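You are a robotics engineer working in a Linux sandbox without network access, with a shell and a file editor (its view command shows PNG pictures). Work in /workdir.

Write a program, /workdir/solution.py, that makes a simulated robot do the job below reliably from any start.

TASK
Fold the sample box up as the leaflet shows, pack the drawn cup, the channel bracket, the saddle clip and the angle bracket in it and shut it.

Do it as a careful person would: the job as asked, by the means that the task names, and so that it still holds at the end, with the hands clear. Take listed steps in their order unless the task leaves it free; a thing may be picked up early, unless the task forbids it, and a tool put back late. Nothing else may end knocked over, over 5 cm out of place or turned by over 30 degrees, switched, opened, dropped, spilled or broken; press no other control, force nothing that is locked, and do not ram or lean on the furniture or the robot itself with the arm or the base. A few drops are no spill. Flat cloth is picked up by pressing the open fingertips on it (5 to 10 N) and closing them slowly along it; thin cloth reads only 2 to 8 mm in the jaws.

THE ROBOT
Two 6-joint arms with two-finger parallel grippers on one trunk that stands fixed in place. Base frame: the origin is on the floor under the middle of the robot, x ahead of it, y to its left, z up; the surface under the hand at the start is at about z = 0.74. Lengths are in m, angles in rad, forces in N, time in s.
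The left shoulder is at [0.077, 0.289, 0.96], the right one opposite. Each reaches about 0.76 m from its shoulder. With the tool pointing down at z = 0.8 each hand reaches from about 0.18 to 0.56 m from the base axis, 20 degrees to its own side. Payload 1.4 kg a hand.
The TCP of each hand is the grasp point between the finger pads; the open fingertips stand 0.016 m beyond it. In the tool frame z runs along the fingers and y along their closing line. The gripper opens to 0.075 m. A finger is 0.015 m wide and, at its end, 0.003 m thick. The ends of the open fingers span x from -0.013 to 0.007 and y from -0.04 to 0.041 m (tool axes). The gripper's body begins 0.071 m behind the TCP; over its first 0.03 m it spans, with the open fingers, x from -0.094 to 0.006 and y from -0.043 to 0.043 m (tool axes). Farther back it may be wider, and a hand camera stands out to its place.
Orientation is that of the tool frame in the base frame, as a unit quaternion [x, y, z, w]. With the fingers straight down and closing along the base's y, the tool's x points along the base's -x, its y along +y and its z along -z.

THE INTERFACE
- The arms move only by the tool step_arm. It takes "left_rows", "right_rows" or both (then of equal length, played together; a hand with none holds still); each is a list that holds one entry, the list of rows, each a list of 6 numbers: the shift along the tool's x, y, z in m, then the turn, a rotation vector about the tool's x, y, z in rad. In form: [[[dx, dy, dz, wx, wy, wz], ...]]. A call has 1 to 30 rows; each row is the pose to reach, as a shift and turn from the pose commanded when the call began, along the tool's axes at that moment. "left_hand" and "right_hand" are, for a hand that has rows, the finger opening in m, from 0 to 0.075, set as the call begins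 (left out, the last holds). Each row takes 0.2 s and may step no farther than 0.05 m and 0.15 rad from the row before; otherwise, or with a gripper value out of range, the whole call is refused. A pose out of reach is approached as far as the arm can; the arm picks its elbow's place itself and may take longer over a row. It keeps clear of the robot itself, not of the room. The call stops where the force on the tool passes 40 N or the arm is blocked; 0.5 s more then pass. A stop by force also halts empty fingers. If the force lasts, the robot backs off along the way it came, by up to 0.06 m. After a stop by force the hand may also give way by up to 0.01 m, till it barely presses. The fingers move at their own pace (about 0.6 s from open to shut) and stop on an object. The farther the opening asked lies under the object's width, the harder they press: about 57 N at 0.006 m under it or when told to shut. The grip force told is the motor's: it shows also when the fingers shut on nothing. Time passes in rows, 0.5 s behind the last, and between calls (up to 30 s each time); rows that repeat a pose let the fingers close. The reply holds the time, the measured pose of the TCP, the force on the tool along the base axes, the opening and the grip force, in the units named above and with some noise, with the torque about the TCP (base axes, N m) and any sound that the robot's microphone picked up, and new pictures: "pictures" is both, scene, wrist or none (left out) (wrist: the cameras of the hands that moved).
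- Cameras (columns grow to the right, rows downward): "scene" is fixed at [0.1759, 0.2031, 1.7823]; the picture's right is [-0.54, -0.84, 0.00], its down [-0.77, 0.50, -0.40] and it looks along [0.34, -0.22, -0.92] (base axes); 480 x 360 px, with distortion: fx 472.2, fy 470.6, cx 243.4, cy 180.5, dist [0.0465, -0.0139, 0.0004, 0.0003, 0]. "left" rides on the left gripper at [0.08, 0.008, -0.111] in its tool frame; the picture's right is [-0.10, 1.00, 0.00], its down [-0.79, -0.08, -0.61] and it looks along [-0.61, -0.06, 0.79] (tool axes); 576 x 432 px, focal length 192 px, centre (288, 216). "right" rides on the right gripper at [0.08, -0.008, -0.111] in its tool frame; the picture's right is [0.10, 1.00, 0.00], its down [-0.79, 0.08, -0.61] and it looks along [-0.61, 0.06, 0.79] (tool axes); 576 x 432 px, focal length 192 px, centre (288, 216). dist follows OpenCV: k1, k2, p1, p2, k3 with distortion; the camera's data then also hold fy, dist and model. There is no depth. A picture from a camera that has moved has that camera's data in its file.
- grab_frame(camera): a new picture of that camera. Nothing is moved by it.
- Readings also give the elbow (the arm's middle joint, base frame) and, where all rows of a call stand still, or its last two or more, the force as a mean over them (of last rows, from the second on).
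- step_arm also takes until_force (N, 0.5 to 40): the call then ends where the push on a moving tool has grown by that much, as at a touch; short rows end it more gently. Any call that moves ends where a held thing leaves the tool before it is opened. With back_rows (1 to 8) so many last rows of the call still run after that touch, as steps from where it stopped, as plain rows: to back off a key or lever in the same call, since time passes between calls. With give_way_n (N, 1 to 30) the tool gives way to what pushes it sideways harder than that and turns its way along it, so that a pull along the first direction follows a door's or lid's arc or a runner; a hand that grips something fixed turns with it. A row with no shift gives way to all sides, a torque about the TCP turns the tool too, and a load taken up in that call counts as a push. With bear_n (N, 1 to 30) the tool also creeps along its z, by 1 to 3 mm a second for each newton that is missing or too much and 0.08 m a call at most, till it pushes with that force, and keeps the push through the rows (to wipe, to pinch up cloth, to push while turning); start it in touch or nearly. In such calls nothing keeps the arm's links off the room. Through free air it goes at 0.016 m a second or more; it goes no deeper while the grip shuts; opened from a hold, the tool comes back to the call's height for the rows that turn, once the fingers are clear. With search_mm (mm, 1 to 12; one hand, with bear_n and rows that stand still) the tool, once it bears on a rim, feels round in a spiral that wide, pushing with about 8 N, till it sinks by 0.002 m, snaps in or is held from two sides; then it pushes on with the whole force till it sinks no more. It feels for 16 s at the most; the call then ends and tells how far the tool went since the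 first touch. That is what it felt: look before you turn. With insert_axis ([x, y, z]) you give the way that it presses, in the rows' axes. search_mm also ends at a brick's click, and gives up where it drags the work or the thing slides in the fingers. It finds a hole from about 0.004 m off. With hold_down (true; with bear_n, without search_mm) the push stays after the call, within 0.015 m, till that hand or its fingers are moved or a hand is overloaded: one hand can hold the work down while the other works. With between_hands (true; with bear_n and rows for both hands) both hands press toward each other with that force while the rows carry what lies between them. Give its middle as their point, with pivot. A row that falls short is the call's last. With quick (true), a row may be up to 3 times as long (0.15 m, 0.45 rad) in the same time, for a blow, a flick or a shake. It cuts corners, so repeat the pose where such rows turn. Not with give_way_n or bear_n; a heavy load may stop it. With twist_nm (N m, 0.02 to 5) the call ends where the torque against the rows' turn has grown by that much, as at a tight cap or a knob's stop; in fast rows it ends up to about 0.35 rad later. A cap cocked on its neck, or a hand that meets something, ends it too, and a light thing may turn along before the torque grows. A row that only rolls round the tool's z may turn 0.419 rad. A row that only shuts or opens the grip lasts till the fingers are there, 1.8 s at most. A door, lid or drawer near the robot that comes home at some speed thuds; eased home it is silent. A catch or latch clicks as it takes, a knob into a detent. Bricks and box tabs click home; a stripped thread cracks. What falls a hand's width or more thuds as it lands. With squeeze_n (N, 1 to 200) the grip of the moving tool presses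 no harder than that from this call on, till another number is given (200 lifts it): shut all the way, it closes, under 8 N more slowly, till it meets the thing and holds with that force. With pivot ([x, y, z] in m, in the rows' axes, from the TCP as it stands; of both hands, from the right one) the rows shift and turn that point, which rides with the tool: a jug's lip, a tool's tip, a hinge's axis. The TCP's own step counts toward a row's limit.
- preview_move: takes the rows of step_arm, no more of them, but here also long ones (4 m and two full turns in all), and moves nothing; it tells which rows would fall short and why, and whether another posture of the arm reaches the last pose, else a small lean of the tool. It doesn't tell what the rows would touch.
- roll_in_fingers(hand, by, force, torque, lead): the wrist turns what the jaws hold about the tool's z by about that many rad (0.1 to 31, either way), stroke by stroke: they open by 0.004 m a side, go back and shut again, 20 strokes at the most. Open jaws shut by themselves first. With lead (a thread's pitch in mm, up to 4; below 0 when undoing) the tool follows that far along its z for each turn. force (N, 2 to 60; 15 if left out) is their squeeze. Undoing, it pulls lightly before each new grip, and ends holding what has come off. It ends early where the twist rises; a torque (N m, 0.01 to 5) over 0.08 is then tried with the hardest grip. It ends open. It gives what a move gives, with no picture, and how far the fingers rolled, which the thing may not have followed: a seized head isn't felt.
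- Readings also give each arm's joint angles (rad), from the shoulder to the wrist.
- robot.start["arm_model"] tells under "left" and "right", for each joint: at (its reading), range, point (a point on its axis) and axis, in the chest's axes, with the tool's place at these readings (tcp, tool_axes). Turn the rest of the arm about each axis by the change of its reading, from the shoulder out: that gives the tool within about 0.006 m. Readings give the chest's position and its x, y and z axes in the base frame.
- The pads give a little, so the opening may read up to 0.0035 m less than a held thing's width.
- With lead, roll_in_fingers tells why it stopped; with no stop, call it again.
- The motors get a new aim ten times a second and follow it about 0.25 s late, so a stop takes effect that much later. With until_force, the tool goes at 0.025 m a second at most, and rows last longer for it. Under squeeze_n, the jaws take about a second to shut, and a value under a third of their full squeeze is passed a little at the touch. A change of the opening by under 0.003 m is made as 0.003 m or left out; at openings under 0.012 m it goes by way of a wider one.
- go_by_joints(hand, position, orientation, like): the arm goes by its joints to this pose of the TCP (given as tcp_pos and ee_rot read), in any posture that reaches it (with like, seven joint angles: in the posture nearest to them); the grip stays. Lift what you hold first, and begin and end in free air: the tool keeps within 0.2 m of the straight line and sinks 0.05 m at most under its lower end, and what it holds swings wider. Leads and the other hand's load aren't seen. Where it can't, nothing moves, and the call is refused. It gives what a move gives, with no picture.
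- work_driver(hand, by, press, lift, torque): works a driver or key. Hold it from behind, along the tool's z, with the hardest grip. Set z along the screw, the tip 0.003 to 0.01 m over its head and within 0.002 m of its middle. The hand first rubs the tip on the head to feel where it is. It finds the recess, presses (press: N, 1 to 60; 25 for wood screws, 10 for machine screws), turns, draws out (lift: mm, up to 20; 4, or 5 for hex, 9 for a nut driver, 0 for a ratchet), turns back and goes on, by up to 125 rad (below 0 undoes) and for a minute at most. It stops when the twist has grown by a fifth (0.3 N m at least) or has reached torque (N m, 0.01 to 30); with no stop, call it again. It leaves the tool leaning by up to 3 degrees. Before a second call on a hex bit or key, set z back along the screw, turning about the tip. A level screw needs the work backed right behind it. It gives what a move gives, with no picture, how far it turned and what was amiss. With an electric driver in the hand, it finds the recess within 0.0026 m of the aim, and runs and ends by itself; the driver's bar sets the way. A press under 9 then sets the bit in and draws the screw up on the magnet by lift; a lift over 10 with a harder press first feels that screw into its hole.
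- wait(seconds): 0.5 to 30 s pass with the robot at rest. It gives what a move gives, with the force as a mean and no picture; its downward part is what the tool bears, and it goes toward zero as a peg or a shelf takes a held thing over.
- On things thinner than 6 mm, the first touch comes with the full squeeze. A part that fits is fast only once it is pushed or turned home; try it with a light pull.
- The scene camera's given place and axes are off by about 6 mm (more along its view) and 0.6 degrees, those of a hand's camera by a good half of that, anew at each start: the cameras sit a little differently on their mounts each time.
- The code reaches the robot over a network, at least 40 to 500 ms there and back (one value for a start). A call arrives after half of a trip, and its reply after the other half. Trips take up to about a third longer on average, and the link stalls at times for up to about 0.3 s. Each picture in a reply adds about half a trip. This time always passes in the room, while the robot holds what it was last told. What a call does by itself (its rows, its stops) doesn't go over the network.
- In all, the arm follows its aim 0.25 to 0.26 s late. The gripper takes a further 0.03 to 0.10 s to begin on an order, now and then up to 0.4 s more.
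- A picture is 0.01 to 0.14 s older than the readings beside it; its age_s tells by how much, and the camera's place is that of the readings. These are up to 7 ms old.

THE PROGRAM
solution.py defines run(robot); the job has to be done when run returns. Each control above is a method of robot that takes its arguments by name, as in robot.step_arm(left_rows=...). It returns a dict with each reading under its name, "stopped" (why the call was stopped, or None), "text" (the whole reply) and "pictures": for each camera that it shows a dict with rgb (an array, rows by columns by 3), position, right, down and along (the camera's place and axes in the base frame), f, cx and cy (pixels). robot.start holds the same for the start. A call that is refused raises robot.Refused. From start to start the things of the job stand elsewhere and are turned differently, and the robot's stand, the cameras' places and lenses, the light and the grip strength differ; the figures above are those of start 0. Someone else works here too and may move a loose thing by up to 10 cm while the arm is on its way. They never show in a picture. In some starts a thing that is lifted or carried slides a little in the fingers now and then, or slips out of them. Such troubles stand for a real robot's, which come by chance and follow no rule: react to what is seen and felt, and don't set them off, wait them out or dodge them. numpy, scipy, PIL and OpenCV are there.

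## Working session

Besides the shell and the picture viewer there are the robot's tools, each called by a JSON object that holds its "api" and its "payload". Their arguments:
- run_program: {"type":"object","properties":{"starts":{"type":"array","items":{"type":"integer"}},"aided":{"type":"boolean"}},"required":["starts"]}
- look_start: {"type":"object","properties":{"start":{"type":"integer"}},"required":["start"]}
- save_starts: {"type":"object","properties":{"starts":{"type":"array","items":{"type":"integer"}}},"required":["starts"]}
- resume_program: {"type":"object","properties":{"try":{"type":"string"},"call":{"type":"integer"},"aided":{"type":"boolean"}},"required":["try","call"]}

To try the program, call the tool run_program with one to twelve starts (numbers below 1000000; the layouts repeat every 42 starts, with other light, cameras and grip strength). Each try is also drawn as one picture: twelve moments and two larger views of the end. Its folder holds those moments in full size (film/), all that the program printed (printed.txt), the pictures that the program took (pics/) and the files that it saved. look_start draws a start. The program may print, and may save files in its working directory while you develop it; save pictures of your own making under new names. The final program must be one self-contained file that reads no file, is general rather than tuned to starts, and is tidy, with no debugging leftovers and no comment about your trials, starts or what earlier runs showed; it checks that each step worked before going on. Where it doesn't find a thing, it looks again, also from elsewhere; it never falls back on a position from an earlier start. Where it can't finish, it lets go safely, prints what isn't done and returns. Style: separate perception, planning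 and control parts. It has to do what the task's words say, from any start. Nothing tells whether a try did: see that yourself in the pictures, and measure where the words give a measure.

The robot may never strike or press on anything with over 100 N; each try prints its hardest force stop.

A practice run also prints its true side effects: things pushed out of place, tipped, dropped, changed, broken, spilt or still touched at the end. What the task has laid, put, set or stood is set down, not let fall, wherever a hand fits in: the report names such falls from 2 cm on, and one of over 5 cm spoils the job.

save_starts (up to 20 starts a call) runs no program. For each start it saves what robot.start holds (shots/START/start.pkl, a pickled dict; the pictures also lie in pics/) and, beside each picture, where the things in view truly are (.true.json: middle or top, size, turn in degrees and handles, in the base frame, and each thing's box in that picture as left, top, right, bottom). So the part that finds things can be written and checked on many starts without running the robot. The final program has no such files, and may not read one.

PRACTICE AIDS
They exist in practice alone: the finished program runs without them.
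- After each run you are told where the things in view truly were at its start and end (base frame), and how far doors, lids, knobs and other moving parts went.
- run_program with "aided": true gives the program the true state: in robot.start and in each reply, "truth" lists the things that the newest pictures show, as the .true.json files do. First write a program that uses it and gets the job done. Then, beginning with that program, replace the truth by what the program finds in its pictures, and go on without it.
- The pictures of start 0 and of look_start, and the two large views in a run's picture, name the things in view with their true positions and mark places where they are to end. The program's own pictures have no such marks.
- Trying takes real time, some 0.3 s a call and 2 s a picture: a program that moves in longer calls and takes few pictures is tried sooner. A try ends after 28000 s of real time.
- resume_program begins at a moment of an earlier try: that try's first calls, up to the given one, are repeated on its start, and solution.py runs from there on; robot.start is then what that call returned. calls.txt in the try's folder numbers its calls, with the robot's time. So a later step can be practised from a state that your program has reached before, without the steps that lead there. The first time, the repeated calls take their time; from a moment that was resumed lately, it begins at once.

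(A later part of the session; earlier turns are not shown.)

```bash
cd /workdir; cat dev/ops.py | sed -n 110,199p; cat dev/j1.py; grep -l "lift_wing\|sweep\|shut4" dev/*.py
```

```text
        g.move({h:[(c.at(1.5,0,z),c.R(0),-UP*F-c.e*1.0)]},step=0.005,pictures='wrist');g.show(h,f'z{z} F{F:.1f}',c.b.B)
        F=np.clip(F+0.8*g.lack(h,-UP)[0],0,22)
    for gap in (0.026,0.016):
        g.pt[h]=c.finger(gap,True)
        g.move({h:[(c.at(1.5,0,20),c.R(0),-UP*F-c.e*1.0)]},gaps={h:gap},step=0.005,hold=2,pictures='wrist');g.show(h,f'gap F{F:.1f}',c.b.B)
        F=np.clip(F+0.8*g.lack(h,-UP)[0],0,22)
    g.point(h,TIP); P=c.at(-3.4,0,18)
    g.move({h:[(P,c.R(0),-UP*F)]},gaps={h:0.0},hold=6,pictures='wrist');g.show(h,'pinch',c.b.B)
    g.move({h:[(P,c.R(0),-UP*15)]},hold=3,pictures='wrist');g.show(h,'down',c.b.B)
    g.move({h:[(P,c.R(0))]},gaps={h:0.03},hold=1)
    g.move({h:[(P+UP*0.07,c.R(0))]},pictures='wrist');g.show(h,'off',c.b.B)
def drag(g,b,t1,y1):
    RO={'left':frame([0.1,-0.3,-1],[-1,0,0]),'right':frame([0.1,0.3,-1],[-1,0,0])}
    at={'left':np.array([0,0.2,0.003]),'right':np.array([0,-0.05,0.003])}
    g.move({h:[(b.t+b.R@at[h]+[0,0,.04],RO[h])] for h in SIDE},gaps={h:0.0 for h in SIDE})
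    g.move({h:[(b.t+b.R@at[h],RO[h]),(b.t+b.R@at[h],RO[h],[0,0,-4])] for h in SIDE},step=0.01,hold=1)
    P0={h:b.t+b.R@at[h] for h in SIDE}; d={h:t1+rz(y1)@at[h]-P0[h] for h in SIDE}
    g.move({h:[(P0[h],RO[h],unit(d[h])*2-UP*4),(P0[h]+d[h]*1.3,RO[h],unit(d[h])*2-UP*4),(P0[h]+d[h]*1.3,RO[h]),(P0[h]+d[h]*1.3+UP*0.08,RO[h])] for h in SIDE},step=0.02,pictures='wrist');g.show('left','dragged')
    if DRY: g.truth['sample box']['centre']=t1; g.truth['sample box']['yaw']=y1
    b.update()
def slide(g,h,b,t,yaw):
    g.point(h,TIP); R=b.O([0,0,-1],[-1,0,0]); P=b.W(0,-78.2,36)
    g.move({h:[(P+UP*0.05,R)]},gaps={h:0.035},squeeze_n=30)
    g.move({h:[(P,R)]},step=0.015); g.move({h:[(P,R)]},gaps={h:0.0},hold=6)
    Rn=rz(rad(yaw)); P=np.array([*t,0.74])+Rn@[0,-0.0782,0.036]; R=Rn@frame([0,0,-1],[-1,0,0])
    g.move({h:[(P,R)]},step=0.02); g.move({h:[(P,R)]},gaps={h:0.035},hold=2,squeeze_n=200)
    g.move({h:[(P+UP*0.08,R)]},pictures='wrist');g.show(h,'slid',b.B)
    if DRY: g.truth['sample box']['centre']=t; g.truth['sample box']['yaw']=yaw
    b.update()
def lift_lid(g,h,b,fl,top=42):
    c=Crease(b,(0,81.6),(0,1),(-1,0),204.1); g.point(h,TIP)
    def pose(al,r=24,flex=0): return c.at(c.L,al)+c.dir(al+fl-flex)*r/1000,c.R(al+fl-flex-90)
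    g.move({h:[pose(0,75)]},gaps={h:0.035},squeeze_n=200)
    g.move({h:[pose(0)]},step=0.015); g.move({h:[pose(0)]},gaps={h:0.0},hold=3);g.show(h,'pinch',b.B)
    g.move({h:[pose(a,flex=max(0,a+fl-112)) for a in np.linspace(0,top,13)]},step=0.02,pictures='wrist');g.show(h,'lifted',b.B)
    dwell(g,4)
    g.move({h:[pose(a,flex=max(0,a+fl-112)) for a in np.linspace(top,top*0.5,6)]},step=0.02)
    g.move({h:[pose(top*0.5,24,8)]},gaps={h:0.035},hold=2)
    g.move({h:[pose(top*0.5,62,8)]},pictures='wrist');g.show(h,'off',b.B)
def sweep(g,h,b,al0,way,first=True):
    c=Crease(b,(-15,81.6),(0,1),(-1,0),51.1,lean=12); gap=0.07; R=c.R(-5); g.point(h,c.finger(gap,True))
    def tip(al,be):
        if al+be<85: return c.at(51.1,al)+c.dir(al+be)*0.153+c.e*0.002-c.dir(85)*0.016
        return c.at(51.1,al)+c.dir(al+be)*0.137+c.dir(al+be-90)*0.0015
    if first:
        g.move({h:[(tip(al0,0)+c.e*0.02+UP*0.07,R)]},gaps={h:gap},squeeze_n=200)
        g.move({h:[(tip(al0,0)+c.e*0.012,R)]},step=0.015)
    for al,be in way:
        F=c.dir(al+be+90)*1.0-c.dir(al+be)*(2 if al<50 else 0)
        g.move({h:[(tip(al,be),R,F)]},step=0.012,hold=1,pictures='wrist');g.show(h,f'{al},{be}',b.B)
def lift_wing(g,h,b,sx,top=82):
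    c=Crease(b,(sx*78,81.6),(0,1),(-1,0),204.1); g.point(h,TIP)
    def pose(al,z=0):
        R=b.R@rx(rad(al)*0.2)@frame([0,0,-1],[0,1,0])
        return c.at(128,al)+c.dir(al+90)*0.028-R[:,2]*z/1000,R
    g.move({h:[pose(0,60)]},gaps={h:0.035},squeeze_n=12)
    g.move({h:[pose(0)]},step=0.015); g.move({h:[pose(0)]},gaps={h:0.0},hold=6);g.show(h,'pinch',b.B)
    g.move({h:[pose(a) for a in np.linspace(0,top,13)]},step=0.02,pictures='wrist');g.show(h,'lifted',b.B)
    dwell(g,5)
    g.move({h:[pose(a) for a in np.linspace(top,top*0.55,6)]},step=0.02)
    g.move({h:[pose(top*0.55)]},gaps={h:0.03},hold=2,squeeze_n=200)
    g.move({h:[pose(top*0.55,85)]},pictures='both');g.show(h,'off',b.B)
def vpose(b,be,G=70):
    A=np.array([83.6,38.6]); d=np.array([-np.sin(rad(be)),np.cos(rad(be))]); o=np.array([81.6,52.6])+1.5*np.array([d[1],-d[0]])-A
    s=-o@d+np.sqrt((o@d)**2-o@o+G*G); u=(o+s*d)/G
    return b.W(0,*A),b.O([0,-u[1],u[0]],[-1,0,0])
def shut4(g,h,f,b,fl):
    P,R=vpose(b,50); g.move({h:[(g.goal[h][0],R)]})
    g.move({h:[(P+b.V(0,0.012,0.022),R),(P+b.V(0,0.014,0),R),(P+b.V(0,0.002,0),R)]},step=0.015)
    P,R=vpose(b,62);g.move({h:[(P,R,-UP*2)]},turn=0.06,pictures='wrist');g.show(h,'vblock',b.B)
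    unhold(g,f,0.15);b.update()
    c=Crease(b,(0,81.6),(0,1),(-1,0),51.1,lean=12); g.point(f,c.finger(0.06,True))
    def pose(be,s,tau,F=(0,0,0),up=0): return c.at(51.1,90,up)+c.dir(90+be)*s/1000+c.dir(be)*0.0015,c.R(tau),b.V(*F)
    g.move({f:[pose(52,138,0,up=45)]},gaps={f:0.06},pictures='wrist');g.show(f,'above',b.B)
    g.move({f:[pose(52,138,0),pose(60,138,0,(0,0,-.5)),pose(66,136,0,(0,0,-1))]},step=0.012,pictures='wrist');g.show(f,'66',b.B)
    P,R=vpose(b,42)
    for w in ((66,116,0,(0,0.5,-1)),(66,100,0,(0,2,-1.5)),(66,87,0,(0,4,-2)),(71,87,4,(0,4,-2)),(76,87,8,(0,4,-2.5)),(80,87,11,(0,3,-2.5))):
        g.move({f:[pose(*w)],h:[(P,R,b.V(0,-w[3][1]*0.9,0))]},step=0.008,hold=1,pictures='wrist');g.show(f,str(w[:2]),b.B)
    g.pt[f]=c.finger(0.075,True)
    g.move({f:[pose(80,88,8,(0,0,-2.5))],h:[(P,R)]},gaps={f:0.075},hold=2,pictures='wrist');g.show(f,'open',b.B)
    g.move({f:[pose(84,90,0,(0,0,-3)),pose(90,90,-8,(0,0,-4))]},hold=2,pictures='wrist');g.show(f,'flat',b.B)
    g.move({f:[pose(90,92,-8,up=20),pose(90,108,0,up=65)]},step=0.015,pictures='wrist');g.show(f,'up',b.B)
    g.move({h:[(P+b.V(0,0.05,0.05),R),(P+b.V(0,0.1,0.1),R)]},pictures='wrist');g.show(h,'away',b.B)
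    g.point(f,TIP);b.update()
    g.move({f:[pose(90,135,15,up=70)]},gaps={f:0.0})
    g.move({f:[pose(90,135,15,(0,0,-3))]},step=0.01,hold=2,pictures='wrist');g.show(f,'down',b.B)
    dwell(g,10)
    g.move({f:[pose(90,135,15,up=70)]},step=0.015,pictures='wrist');g.show(f,'free',b.B)
    dwell(g,30)
    g.move({h:[g.goal[h]],f:[g.goal[f]]},pictures='both');g.show(h,'free',b.B)
class Room:
    def __init__(self): self.box=None
    def gap_to(self, balls):
        return min((balls[:, 2] - balls[:, 3]).min() - TABLE - 0.018, self.box.gap_to(balls) if self.box else 1)
class Job:
    def __init__(self, robot):
        self.calibration = Calibration()
        self.rig = Rig(robot, self.calibration)
        self.eyes, self.room = Eyes(self.rig), Room()
    def travel(self, arm, p, R, gap=None, load=None):
        arm.move(*route(arm, p, R, self.room, max(arm.gap, gap or 0), load), gap=gap)
    def rest(self, arm):
        arm.use_point(TIP)
        self.travel(arm, *rest_pose(arm.hand))
    def calibrate(self):
        arms = self.rig.arms.values()
        for arm in sorted(arms, key=lambda arm: -SIDE[arm.hand] * arm.goal[0][1]):
            self.rest(arm)
            e0=arm.q_goal-arm.joints
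            arm.anchor()
            note('anchor',e0*1000,(arm.q_goal-arm.joints)*1000)
        views = [self.eyes.view(camera) for camera in ('scene', *SIDE)]
        box = search_box(views, Box((0.42, 0), 0, 1), 0.3, rad(np.arange(-180, 180, 5)))
        if np.cos(box.yaw) < 0:
            box = Box(box.middle, wrap(box.yaw + np.pi), -1)
        kept = []
        self.survey = views
        for arm in arms:
            for p, R in survey_poses(arm.hand, box):
                sl=arm.slack(p, R)
                if sl > -0.1:
                    self.travel(arm, p, R)
                    view = self.eyes.view(arm.hand)
                    self.survey.append(view)
                    ok=register(view, box, self.calibration)
                    note(arm.hand,round(sl,2),ok,np.round(box_quality([view],box),2),(view.wobble*1000).round(),((arm.q_goal-arm.joints)*1000).round())
                    if ok:
                        kept.append(view)
                        box = fit_box(kept, box, self.calibration, (3, 3), shift=0.03, wobble=0.002, calibrate=True)
                else: note('skip',sl)
            self.rest(arm)
        if register(views[0], box, self.calibration): kept.append(views[0])
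        box = fit_box(kept, box, self.calibration, (3, 3), shift=0.03, wobble=0.002, calibrate=True)
        self.room.box = box
        T=TRUTH['sample box']
        note('box err',((box.middle[:2]-T['centre'][:2])*1000).round(1),round(np.degrees(wrap(box.yaw-rad(T['yaw']),np.pi)),2),'wobble',(np.std([v.wobble for v in kept],0)*1000).round(1))
        note('cal',(self.calibration.values*1000).round(1))
        DUMP['cal']=(box,self.calibration,[(v.camera,v.index,v.joints,v.wobble,v in kept) for v in self.survey],self.eyes.tints)
    def work(self):
        self.calibrate()
        for n in ('drawn cup','channel bracket','saddle clip','angle bracket'):
            if n not in TRUTH: continue
            c=np.array(TRUTH[n]['centre']); arm=self.rig.arms['left' if c[1]>0 else 'right']; out=unit((c-shoulder(arm.hand))*[1,1,0])
            for a,z in ((0,0.07),(1.2,0.04),(-1.2,0.04),(0,0.03)):
                x=-rz(a)@out; p=c*[1,1,0]+[0,0,TABLE+z]-x*0.01; R=frame((0,0,-1),x)
                if arm.slack(p,R)>0:
                    self.travel(arm,p,R); v=self.eyes.view(arm.hand); DUMP.setdefault('parts',[]).append((n,v.camera,v.index,v.joints))
            self.rest(arm)
def run(robot):
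    Job(robot).work()
dev/dry2.py
dev/e10.py
dev/e11.py
dev/e13.py
dev/e14.py
dev/layer.py
dev/ops.py
```

```bash
cd /workdir; cat src/s0_head.py src/s7_control.py src/s2_box.py
```

```text
"""Folds the sample box, packs the four sheet-metal parts in it and shuts it.

Models      the arm, the hand, the box and the parts as plain geometry
Perception  finds table, box and parts in the pictures, and calibrates the arms on the flat blank
Control     moves the soft arms to poses and pushes with set forces
Planning    chooses places, grips and paths
Job         the steps, each of which looks, acts and checks

Lengths are in m and angles in rad, except that places on the box are in mm and its folds in degrees.
"""
import itertools
import re
from functools import cached_property

import cv2
import numpy as np
from scipy.spatial.transform import Rotation

TABLE = 0.74
UP = np.array([0.0, 0.0, 1.0])
rad = np.radians


class Trouble(Exception):
    """A step did not come out as it should."""


def unit(v):
    return np.asarray(v, float) / np.linalg.norm(v)


def rotation(vector):
    return cv2.Rodrigues(np.asarray(vector, float))[0]


def turn_between(R0, R1):
    """Rotation vector, in the axes of R0, that leads to R1."""
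    return Rotation.from_matrix(R0.T @ R1).as_rotvec()


def rx(a):
    return rotation((a, 0, 0))


def ry(a):
    return rotation((0, a, 0))


def rz(a):
    return rotation((0, 0, a))


def frame(z, x):
    """Tool axes with the fingers along z and the camera's side as near to x as can be."""
    z = unit(z)
    x = unit(np.asarray(x, float) - z * np.dot(x, z))
    return np.column_stack([x, np.cross(z, x), z])


def heading(a):
    return np.array([np.cos(a), np.sin(a), 0.0])


def wrap(a, period=2 * np.pi):
    return (a + period / 2) % period - period / 2


# ======================================================================================== control

JOINT_LAG = np.array([0.004, 0.013, 0.010, 0.009, 0.008, 0.007])
JOINT_STIFFNESS = np.array([80.0, 80, 80, 10, 10, 10])
COMMAND_LOW, COMMAND_HIGH = np.maximum(JOINT_LOW + 0.01, (-9, -9, 0.38, -9, -9, -9)), JOINT_HIGH - 0.01
NO_FORCE = np.zeros(3)


class Stopped(Trouble):
    """The robot ended a move before its last row."""


class Rig:
    """Both arms and the newest readings."""

    def __init__(self, robot, calibration):
        self.robot, self.calibration, self.reading = robot, calibration, robot.start
        self.arms, self.clicks = {hand: Arm(self, hand) for hand in SIDE}, 0

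    def call(self, control, **arguments):
        reply = getattr(self.robot, control)(**arguments)
        self.clicks += str(reply.get('heard')).count('click')
        self.reading = {**self.reading, **reply}
        for hand, arm in self.arms.items():
            arm.adrift |= hand + ' hand out of reach' in reply['text']
        return self.reading

    def wait(self, seconds):
        self.call('wait', seconds=seconds)

    def move(self, ways, step=0.035, turn=0.11, gaps=None, hold=0, **options):
        """Moves arms together through their waypoints, {arm: [(place, axes) or (place, axes, force), ...]}."""
        paths = {arm: arm.path(way, step, turn) for arm, way in ways.items()}
        length = max(map(len, paths.values())) + hold
        aims = [{arm: arm.aim(*path[min(i, len(path) - 1)]) for arm, path in paths.items()} for i in range(length)]
        options.update({arm.hand + '_hand': float(gap) for arm, gap in (gaps or {}).items()})
        while aims:
            aims = self.play(within_row_limits(aims), options)
            options = {}

    def play(self, aims, options):
        """Commands the first of the poses, [{arm: (place, axes)}, ...], in one call. Gives those that are left."""
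        rows, kept = aims[:20], {arm: arm.command for arm in self.arms.values()}
        for arm in rows[0]:
            (p0, R0), arm.command = arm.command, rows[-1][arm]
            options[arm.hand + '_rows'] = [[np.r_[(p - p0) @ R0, turn_between(R0, R)].tolist() for p, R in (row[arm] for row in rows)]]
        reply = self.call('step_arm', **options)
        if not reply['stopped']:
            return aims[20:]
        row = re.search(r'stopped in row (\d+).*left the tool', reply['text'])
        if row and not any(arm.loaded for arm in kept):
            # Card that slides out of the fingers is no reason to stop, but the stop has made both arms slack.
            for arm in kept:
                arm.command, arm.adrift = arm.read_pose(), True
            return [{**kept, **aim} for aim in aims[int(row[1]) - 1:]]
        for arm in kept:
            arm.take_reading()
        raise Stopped(reply['stopped'])


def within_row_limits(aims):
    """Puts poses in between wherever one lies too far from the one before."""
    rows = [{arm: arm.command for arm in aims[0]}]
    for aim in aims:
        last = rows[-1]
        strides = {arm: (p - last[arm][0], turn_between(last[arm][1], R)) for arm, (p, R) in aim.items()}
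        count = 1 + int(max(max(np.linalg.norm(shift) / 0.048, np.linalg.norm(spin) / 0.14) for shift, spin in strides.values()))
        rows += [{arm: (last[arm][0] + shift * k / count, last[arm][1] @ rotation(spin * k / count)) for arm, (shift, spin) in strides.items()}
                 for k in range(1, count + 1)]
    return rows[1:]


class Arm:
    """One soft arm. Its goal is the place of a chosen point of the hand, the tool's axes and the force to push with there.

    The commands lead the goal by the joints' friction and by what the joints give under that force.
    """

    def __init__(self, rig, hand):
        self.rig, self.hand, self.point = rig, hand, TIP
        self.wobble = np.zeros(6)
        self.take_reading()

    def read_pose(self):
        reading = self.rig.reading
        return np.array(reading[self.hand + '_tcp_pos']), Rotation.from_quat(reading[self.hand + '_ee_rot']).as_matrix()

    def take_reading(self):
        self.command, self.loaded = self.read_pose(), False
        self.drift, self.trim, self.adrift = np.zeros(6), np.zeros(6), True
        self.goal, self.q_goal = (*self.pose(), NO_FORCE), self.joints

    @property
    def other(self):
        return next(arm for arm in self.rig.arms.values() if arm is not self)

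    @property
    def joints(self):
        return np.delete(self.rig.reading[self.hand + '_joint angles'], 2)

    @property
    def opening(self):
        return self.rig.reading[self.hand + '_finger_gap']

    def joint_error(self, q):
        return self.rig.calibration.joint_error(self.hand, q, self.drift) + self.wobble

    def posture(self):
        return Posture(self.hand, self.joints + self.joint_error(self.joints))

    def pose(self):
        posture = self.posture()
        return posture.p + posture.R @ self.point, posture.R

    def balls(self):
        return self.posture().balls(self.opening)

    def slack(self, p, R):
        """How far (rad) the joints stay from their limits with the chosen point at p."""
        q, slack = joints_for(self.hand, p - R @ self.point, R)
        q = q - self.joint_error(q)
        return min(slack, (q - COMMAND_LOW).min(), (COMMAND_HIGH - q).min())

    def use_point(self, point):
        p, R, force = self.goal
        self.goal, self.point = (p + R @ (point - self.point), R, force), np.asarray(point, float)

    def path(self, way, step, turn):
        path = [self.goal]
        for p, R, *push in way:
            (p0, R0, force0), force = path[-1], np.asarray(push[0], float) if push else NO_FORCE
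            spin = turn_between(R0, R)
            count = 1 + int(0.999 * max(np.linalg.norm(p - p0) / step, np.linalg.norm(spin) / turn, np.linalg.norm(force - force0) / 3))
            path += [(p0 + (p - p0) * k, R0 @ rotation(spin * k), force0 + (force - force0) * k) for k in np.arange(1, count + 1) / count]
        return path[1:]

    def aim(self, p, R, force):
        """Takes this as the goal and gives the pose to command for it."""
        q = joints_for(self.hand, p - R @ self.point, R)[0]
        give = Posture(self.hand, q).jacobian(p)[:3].T @ force / JOINT_STIFFNESS
        self.drift = np.clip(self.drift + (q - self.joint_error(q) - self.q_goal) / 0.003, -1, 1)
        q = np.clip(q - self.joint_error(q), COMMAND_LOW, COMMAND_HIGH)
        self.goal, self.q_goal = (p, R, force), q
        command = Posture(self.hand, np.clip(q + JOINT_LAG * self.drift + self.trim + give, COMMAND_LOW, COMMAND_HIGH))
        return command.p, command.R

    def move(self, *way, gap=None, **options):
        self.rig.move({self: way or [self.goal]}, gaps=None if gap is None else {self: gap}, **options)

    def rise(self, height, **options):
        """Stops pushing, then goes straight up."""
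        p, R, _ = self.goal
        self.move((p, R), (p + UP * height, R), **options)

    def settle(self):
        """In free air: works off what friction has left of the way to the goal."""
        for _ in range(3):
            if np.linalg.norm(self.pose()[0] - self.goal[0]) < 0.0012:
                break
            miss = self.q_goal - self.joints
            clear = abs(miss) > 0.0012
            self.trim = self.trim + np.where(clear & (miss * self.drift > 0) & (abs(self.drift) > 0.9), miss, 0)
            self.drift = np.where(clear, np.sign(miss), self.drift)
            self.move()
        self.trim = self.trim * 0.5

    def lack(self, *ways):
        """The further force along each of these ways that would bring the chosen point to its goal."""
        place, ways = self.pose()[0], np.array(ways)
        jacobian = ways @ self.posture().jacobian(place)[:3]
        return np.linalg.solve(jacobian / JOINT_STIFFNESS @ jacobian.T, ways @ (self.goal[0] - place))

    def anchor(self):
        """In free air: after rows that fell short, commands a pose outright, so that the next rows start from a known one."""
        p, R = self.command
        self.trim = np.zeros(6)
        if self.adrift:
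            try:
                self.rig.call('go_by_joints', hand=self.hand, position=p.tolist(), orientation=Rotation.from_matrix(R).as_quat().tolist())
                self.adrift = False
            except self.rig.robot.Refused:
                pass


# ======================================================================================== models: box
# The box's axes: x leads away from the robot, y from the front wall to the lid, z up. With the lid on the robot's right they are mirrored.

CARD = 0.003
ENDS = {'near': -1, 'far': 1}


def cut_blank():
    """name: (parent, a point of the crease, its axis, outline counter-clockwise) for each panel of the flat blank."""
    def both_halves(*half):
        return [*half, *[(-x, y) for x, y in half[::-1]]]

    panels = {'base': (None, (0, 0), (0, 0), both_halves((86.6, -81.6), (86.6, 81.6))),
              'front': ('base', (0, -81.6), (-1, 0), both_halves((86.6, -132.6), (86.6, -81.6))),
              'rim': ('front', (0, -132.6), (-1, 0), both_halves((83.4, -139.4), (83.4, -132.6))),
              'inner': ('rim', (0, -139.4), (-1, 0), both_halves((80.3, -186), (83.3, -139.4))),
              'back': ('base', (0, 81.6), (1, 0), both_halves((86.6, 81.6), (86.6, 132.7))),
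              'lid': ('back', (0, 132.7), (1, 0), both_halves((82.1, 132.7), (82.1, 285.7))),
              'flap': ('lid', (0, 285.7), (1, 0), both_halves((77, 285.7), (65, 328.5)))}
    for end, s in ENDS.items():
        def half(*points):
            return [(s * x, y) for x, y in points][::s]

        side = end + ' side'
        panels[side] = ('base', (s * 86.6, 0), (0, -s), half((86.6, -78.2), (137.6, -78.2), (137.6, 78.2), (86.6, 78.2)))
        panels[end + ' front ear'] = (side, (0, -78.2), (-1, 0), half((89.6, -136.5), (125.5, -136.5), (135.5, -117), (135.5, -78.2), (89.6, -78.2)))
        panels[end + ' back ear'] = (side, (0, 78.2), (1, 0), half((89.6, 78.2), (135.5, 78.2), (135.5, 116), (125.5, 135.5), (89.6, 135.5)))
        panels[end + ' wing'] = ('lid', (s * 82.1, 0), (0, -s),
                                 half((82.1, 139.5), (90, 140.5), (100, 147), (110, 159), (125, 186), (125, 263), (82.1, 279.5)))
    return panels


class Panel:
    def __init__(self, name, parent, pivot, axis, outline):
        self.name, self.parent = name, parent
        self.pivot, self.axis = np.array([*pivot, 0]) / 1000, np.array([*axis, 0.0])
        self.outline = np.array(outline, float) / 1000
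        sides = np.roll(self.outline, -1, 0) - self.outline
        outward = np.c_[sides[:, 1], -sides[:, 0]] / np.linalg.norm(sides, axis=1)[:, None]
        self.normals = np.vstack([np.c_[outward, np.zeros(len(sides))], UP, -UP])
        self.limits = np.r_[(outward * self.outline).sum(1), CARD / 2, CARD / 2]

    def outside(self, points):
        """How far points, in the flat blank, lie outside the panel."""
        beyond = points @ self.normals.T - self.limits
        return np.hypot(np.maximum(beyond[:, :-2].max(1), 0), np.maximum(beyond[:, -2:].max(1), 0))


PANELS = [Panel(name, *entry) for name, entry in cut_blank().items()]
NUMBER = {panel.name: i for i, panel in enumerate(PANELS)}


def carried_by(name):
    """Which panels turn with this panel's crease."""
    carried = np.zeros(len(PANELS), bool)
    for i, panel in enumerate(PANELS):
        carried[i] = panel.name == name or (panel.parent is not None and carried[NUMBER[panel.parent]])
    return carried


CARRIED = np.array([carried_by(panel.name) for panel in PANELS])


def sample_edges(step=0.005):
    """Points along all panel edges: place, outward way, panel, and whether the card is cut there rather than creased."""
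    rows = []
    for i, panel in enumerate(PANELS):
        joined = [other for other in PANELS if other.parent == panel.name or other.name == panel.parent]
        for a, b, outward in zip(panel.outline, np.roll(panel.outline, -1, 0), panel.normals):
            count = max(1, int(np.linalg.norm(b - a) / step))
            for share in (np.arange(count) + 0.5) / count:
                place = np.r_[a + (b - a) * share, 0]
                on_tab = panel.name == 'inner' and place[1] < -0.185 and 0.031 < abs(place[0]) < 0.064
                creased = any(other.outside((place + 0.001 * outward)[None])[0] == 0 for other in joined)
                rows.append((place + 0.0033 * on_tab * outward, outward, i, not creased))
    return [np.array(column) for column in zip(*rows)]


def sample_faces(step=0.008):
    grid = np.array([(x, y, 0) for x in np.arange(-0.14, 0.14, step) for y in np.arange(-0.19, 0.33, step)])
    within = np.array([panel.outside(grid) == 0 for panel in PANELS])
    return grid[within.any(0)], within.argmax(0)[within.any(0)]


EDGE_PLACE, EDGE_OUTWARD, EDGE_PANEL, EDGE_CUT = sample_edges()
FACE_PLACE, FACE_PANEL = sample_faces()


class Box:
    """The box as it stands: the middle of its base, its yaw, the side of its lid (1 left, -1 right) and its folds."""

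    def __init__(self, middle, yaw, mirror, folds=None):
        self.middle, self.yaw, self.mirror = np.array([middle[0], middle[1], TABLE]), yaw, mirror
        self.folds = dict(folds or {panel.name: 0.0 for panel in PANELS})

    def changed(self, middle=None, yaw=None, folds=None):
        return Box(self.middle if middle is None else middle, self.yaw if yaw is None else yaw, self.mirror, {**self.folds, **(folds or {})})

    def towards(self, goal, share):
        return self.changed(self.middle + (goal.middle - self.middle) * share, self.yaw + (goal.yaw - self.yaw) * share)

    @property
    def axes(self):
        return rz(self.yaw) * (1, self.mirror, 1)

    def at(self, x, y, z):
        return self.middle + self.way(x, y, z) / 1000

    def way(self, x, y, z):
        return self.axes @ (x, y, z)

    def tool(self, z, x):
        return frame(self.way(*z), self.way(*x))

    def local(self, place):
        return (place - self.middle) @ self.axes * 1000

    @cached_property
    def frames(self):
        """For each panel the matrix and shift that take it from the flat blank to its place in the room."""
        turns, shifts = [self.axes], [self.at(0, 0, 1.5)]
        for panel in PANELS[1:]:
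            parent = NUMBER[panel.parent]
            turns.append(turns[parent] @ rotation(panel.axis * rad(self.folds[panel.name])))
            shifts.append(shifts[parent] + (turns[parent] - turns[-1]) @ panel.pivot)
        return np.array(turns), np.array(shifts)

    def faces(self):
        turns, shifts = self.frames
        return np.einsum('nij,nj->ni', turns[FACE_PANEL], FACE_PLACE) + shifts[FACE_PANEL]

    def gap_to(self, balls):
        """The room between spheres and the panels round the base."""
        gaps = [(panel.outside((balls[:, :3] - shift) @ turn) - balls[:, 3]).min() for panel, turn, shift in zip(PANELS, *self.frames)]
        return min(gaps[1:])

    def holds(self, part):
        x, y, _ = self.local(part.middle)
        return abs(x) < 80 and abs(y) < 75 and self.folds['front'] > 70

    def first_hit(self, eye, rays):
        """For each ray the distance, in ray lengths, and the number of the first panel that it meets (-1 for none)."""
        depth, which = np.full(len(rays), np.inf), np.full(len(rays), -1)
        for i, (panel, turn, shift) in enumerate(zip(PANELS, *self.frames)):
            normals = panel.normals @ turn.T
            slope = normals @ rays.T + 1e-12
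            crossing = (panel.limits - normals @ (eye - shift))[:, None] / slope
            enter, leave = np.where(slope < 0, crossing, -np.inf).max(0), np.where(slope > 0, crossing, np.inf).min(0)
            hit = (0 < enter) & (enter < leave) & (enter < depth)
            depth[hit], which[hit] = enter[hit], i
        return depth, which
```

```bash
cd /workdir; for f in e10 e11 e12 e13 e14; do echo "== $f"; cat dev/$f.py; done; sed -n 1,40p dev/ops.py
```

```text
== e10
def body(robot):
    global V,G
    g=G=robot.attach(Rig(robot,OFF)); b=Box(g); W,O=b.W,b.O
    h='left';R=O([0.27,0.85,-1],[-1,-0.13,0])
    c=Crease(b,(-12,285.7),(0,1),(-1,0),42.8)
    hold(g,'right',W(-13,152,3),R,25)
    push_over(g,h,c,hinge(g,'lid flap',69),top=172,wait=12)
    unhold(g,'right',0.1)
    g.point(h,TIP);g.move({h:[(W(0,380,110),O([0,0,-1],[-1,0,0]))]});slide(g,'right',b,(0.385,0.0),0)
    R=O([0.1,0.9,-1],[-1,0,0]); P=W(0,-77,54)
    hold(g,'right',P,R,18); g.move({'right':[(P,R,b.V(0,4,-18))]})
    lift_lid(g,h,b,hinge(g,'lid flap',100))
    al=hinge(g,'back wall',22)+0.75*hinge(g,'lid')
    sweep(g,h,b,al,[(int(al),0),(35,0),(50,0),(65,0),(80,0),(90,0),(90,15),(90,30),(90,40)])
    g.move({'right':[(P,R),(P+b.V(0,-0.06,0.04),R),(P+b.V(0,-0.12,0.08),R)]})
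    sweep(g,h,b,al,[(90,50),(90,58),(90,66),(90,73),(90,80),(90,90)],False)
    P,R,_=g.goal[h]
    g.move({h:[(P,R,-UP*10)]},hold=3);dwell(g,10)
    g.move({h:[g.goal[h]]},pictures='wrist');g.show(h,'pressed',b.B)
    g.move({h:[(P,R),(P+UP*0.06,R),(P+UP*0.1+b.V(0,0.08,0),R)]},step=0.01,pictures='wrist');g.show(h,'free',b.B);dwell(g,10)
    g.move({h:[g.goal[h]]},pictures='both');g.show(h,'free',b.B)
== e11
def body(robot):
    global V,G
    g=G=robot.attach(Rig(robot,OFF)); b=Box(g); W,O=b.W,b.O; h='left'
    R=O([0.1,0.9,-1],[-1,0,0]); P=W(0,-77,54)
    hold(g,'right',P,R,18); g.move({'right':[(P,R,b.V(0,4,-18))]})
    lift_wing(g,h,b,-1);g.move({h:[(W(-40,290,190),O([0,0,-1],[-1,0.3,0]))]},pictures='wrist');g.show(h,'look',b.B);al=max(25,hinge(g,'back wall',35)+0.75*hinge(g,'lid'))
    sweep(g,h,b,al-6,[(al,0),(50,0),(65,0),(80,0),(90,0),(90,15),(90,30),(90,43)])
    g.move({'right':[(P,R),(P+b.V(0,-0.06,0.04),R),(P+b.V(0,-0.12,0.08),R)]})
    for be in (55,64,70,76,82,90): b.update();sweep(g,h,b,0,[(90,be)],False)
    P,R,_=g.goal[h]
    g.move({h:[(P,R,-UP*4)]},hold=3);dwell(g,10)
    g.move({h:[g.goal[h]]},pictures='wrist');g.show(h,'pressed',b.B)
    g.move({h:[(P,R),(P+UP*0.03,R),(P+UP*0.06+b.V(0,0.08,0),R),(P+UP*0.08+b.V(0,0.2,0),R)]},step=0.01,pictures='wrist');g.show(h,'free',b.B);dwell(g,10)
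    g.move({h:[g.goal[h]]},pictures='both');g.show(h,'free',b.B)
== e12
def body(robot):
    global V,G
    g=G=robot.attach(Rig(robot,OFF)); b=Box(g); h='left'
    P,R,F=g.goal[h]
    for n in (2,6,20):
        for i in range(n): dwell(g,30)
        for z in (0.0,0.01,0.03,0.06,0.09):
            g.move({h:[(P+UP*z+b.V(0,z*z*4,0),R)]},step=0.01,hold=3,pictures='wrist' if z>0.02 else None)
            if z>0.02: g.show(h,f'{n} z{z}',b.B)
        g.move({h:[(P+UP*0.06+b.V(0,0.014,0),R),(P+UP*0.03+b.V(0,0.004,0),R),(P,R),(P,R,F)]},step=0.01,hold=3,pictures='wrist');g.show(h,'again',b.B)
== e13
def body(robot):
    global V,G
    g=G=robot.attach(Rig(robot,OFF)); b=Box(g); W,O=b.W,b.O; h='left'
    g.point(h,TIP);g.move({h:[(W(0,380,110),O([0,0,-1],[-1,0,0]))]});slide(g,'right',b,(0.385,-0.02),0)
    R=O([0.2,1.6,-1],[-1,0,0]); P=W(35,-77,55)
    hold(g,'right',P,R,18); g.move({'right':[(P,R,b.V(0,4,-18))]})
    g.quiet=1;lift_wing(g,h,b,-1);g.move({h:[(W(-40,290,190),O([0,0,-1],[-1,0.3,0]))]},pictures='wrist');g.show(h,'look',b.B);al=max(25,hinge(g,'back wall',35)+0.75*hinge(g,'lid'))
    sweep(g,h,b,al-6,[(al,0),(50,0),(65,0),(80,0),(90,0),(90,15),(90,30),(90,46)]);g.quiet=0
    shut2(g,h,'right',b)
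== e14
def body(robot):
    global V,G
    g=G=robot.attach(Rig(robot,OFF)); b=Box(g); W,O=b.W,b.O; h='left'
    g.goal['right']=(*g.tip('right'),np.zeros(3));shut4(g,h,'right',b,69)
UP=np.array([0,0,1.]); rad=np.radians
class Crease:
    def __init__(s,b,org,e,a,L,lean=0,name=''):
        s.b=b; s.org=np.array([*org,1.5]); s.e0=np.array([*e,0.]); s.a0=np.array([*a,0.]); s.L=L; s.lean=rad(lean); s.name=name
    @property
    def e(s): return s.b.V(*s.e0)
    @property
    def a(s): return s.b.V(*s.a0)
    def dir(s,th): return s.e*np.cos(rad(th))+UP*np.sin(rad(th))
    def at(s,r,th=0,z=0): return s.b.W(*s.org)+(s.dir(th)*r+UP*z)/1000
    def R(s,tilt): return frame(-s.dir(90+tilt)*np.cos(s.lean)-s.a*np.sin(s.lean),s.a)
    def finger(s,gap,outer): return np.array([0.004*min(1,s.lean/0.15),np.sign(s.R(0)[:,1]@s.e)*(1 if outer else -1)*gap/2,0.016])
def hinge(g,n,d=0): return d if DRY else g.truth['sample box '+n]['now']
def dwell(g,t):
    if t: g.last=g.r.wait(seconds=t)
def stroke(g,h,c,a1,inner=-16,press=24,squeeze=16,wait=0):
    gap=min(0.075,(c.L-inner+7)/1000); N=-UP*press; a0=-2
    g.point(h,c.finger(gap,False))
    g.move({h:[(c.at(inner,0,25),c.R(a0))]},gaps={h:gap})
    g.move({h:[(c.at(inner,0,5),c.R(a0))]},step=0.008);g.settle(h)
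    P=c.at(inner,0,1.5)
    g.move({h:[(P,c.R(a0)),(P,c.R(a0),N)]},step=0.008,hold=1)
    g.move({h:[(P,c.R(a0),N)]},gaps={h:0.02},squeeze_n=squeeze,hold=4)
    g.pt[h]=c.finger(gap-0.007 if DRY else g.last[h+'_finger_gap'],False); g.gap[h]=gap-0.007
    g.move({h:[(P,c.R(a1),N)]},turn=0.05,hold=int(wait*5),pictures='wrist' if V else None);V and g.show(h,f'a{a1}',c.b.B)
    g.move({h:[(P,c.R(a1)),(c.at(inner,0,8),c.R(a1))]},gaps={h:gap},hold=1,pictures='wrist');g.show(h,f'open',c.b.B); c.b.update()
def hold(g,h,P,R,N=25):
    g.point(h,[0.,0,0.016])
    g.move({h:[(P+UP*0.08,R)]},gaps={h:0.0},squeeze_n=200)
    g.move({h:[(P+UP*0.012,R)]})
    g.move({h:[(P,R),(P,R,-UP*N)]},step=0.008,hold=1)
def unhold(g,h,up=0.08):
    P,R,_=g.goal[h]; g.move({h:[(P,R),(P+UP*up,R)]})
V=False
def push_over(g,h,c,th0,top=150,tilt=0,wait=6):
    gap=0.07; R=c.R(tilt); g.point(h,c.finger(gap,True))
    g.move({h:[(c.at(c.L+6,0,15+c.L*np.sin(rad(th0))),R)]},gaps={h:gap},squeeze_n=200)
    z0=2.5; hh=min(14,c.L*np.sin(rad(th0))-z0-1.5)
    def tip(th): return (c.at(c.L,th,-hh) if th<90 else c.at(c.L-max(hh,10),th))+c.dir(th-90)*0.0015
    g.move({h:[(tip(th0)+c.e*0.006,R)]},step=0.01);g.settle(h)
```

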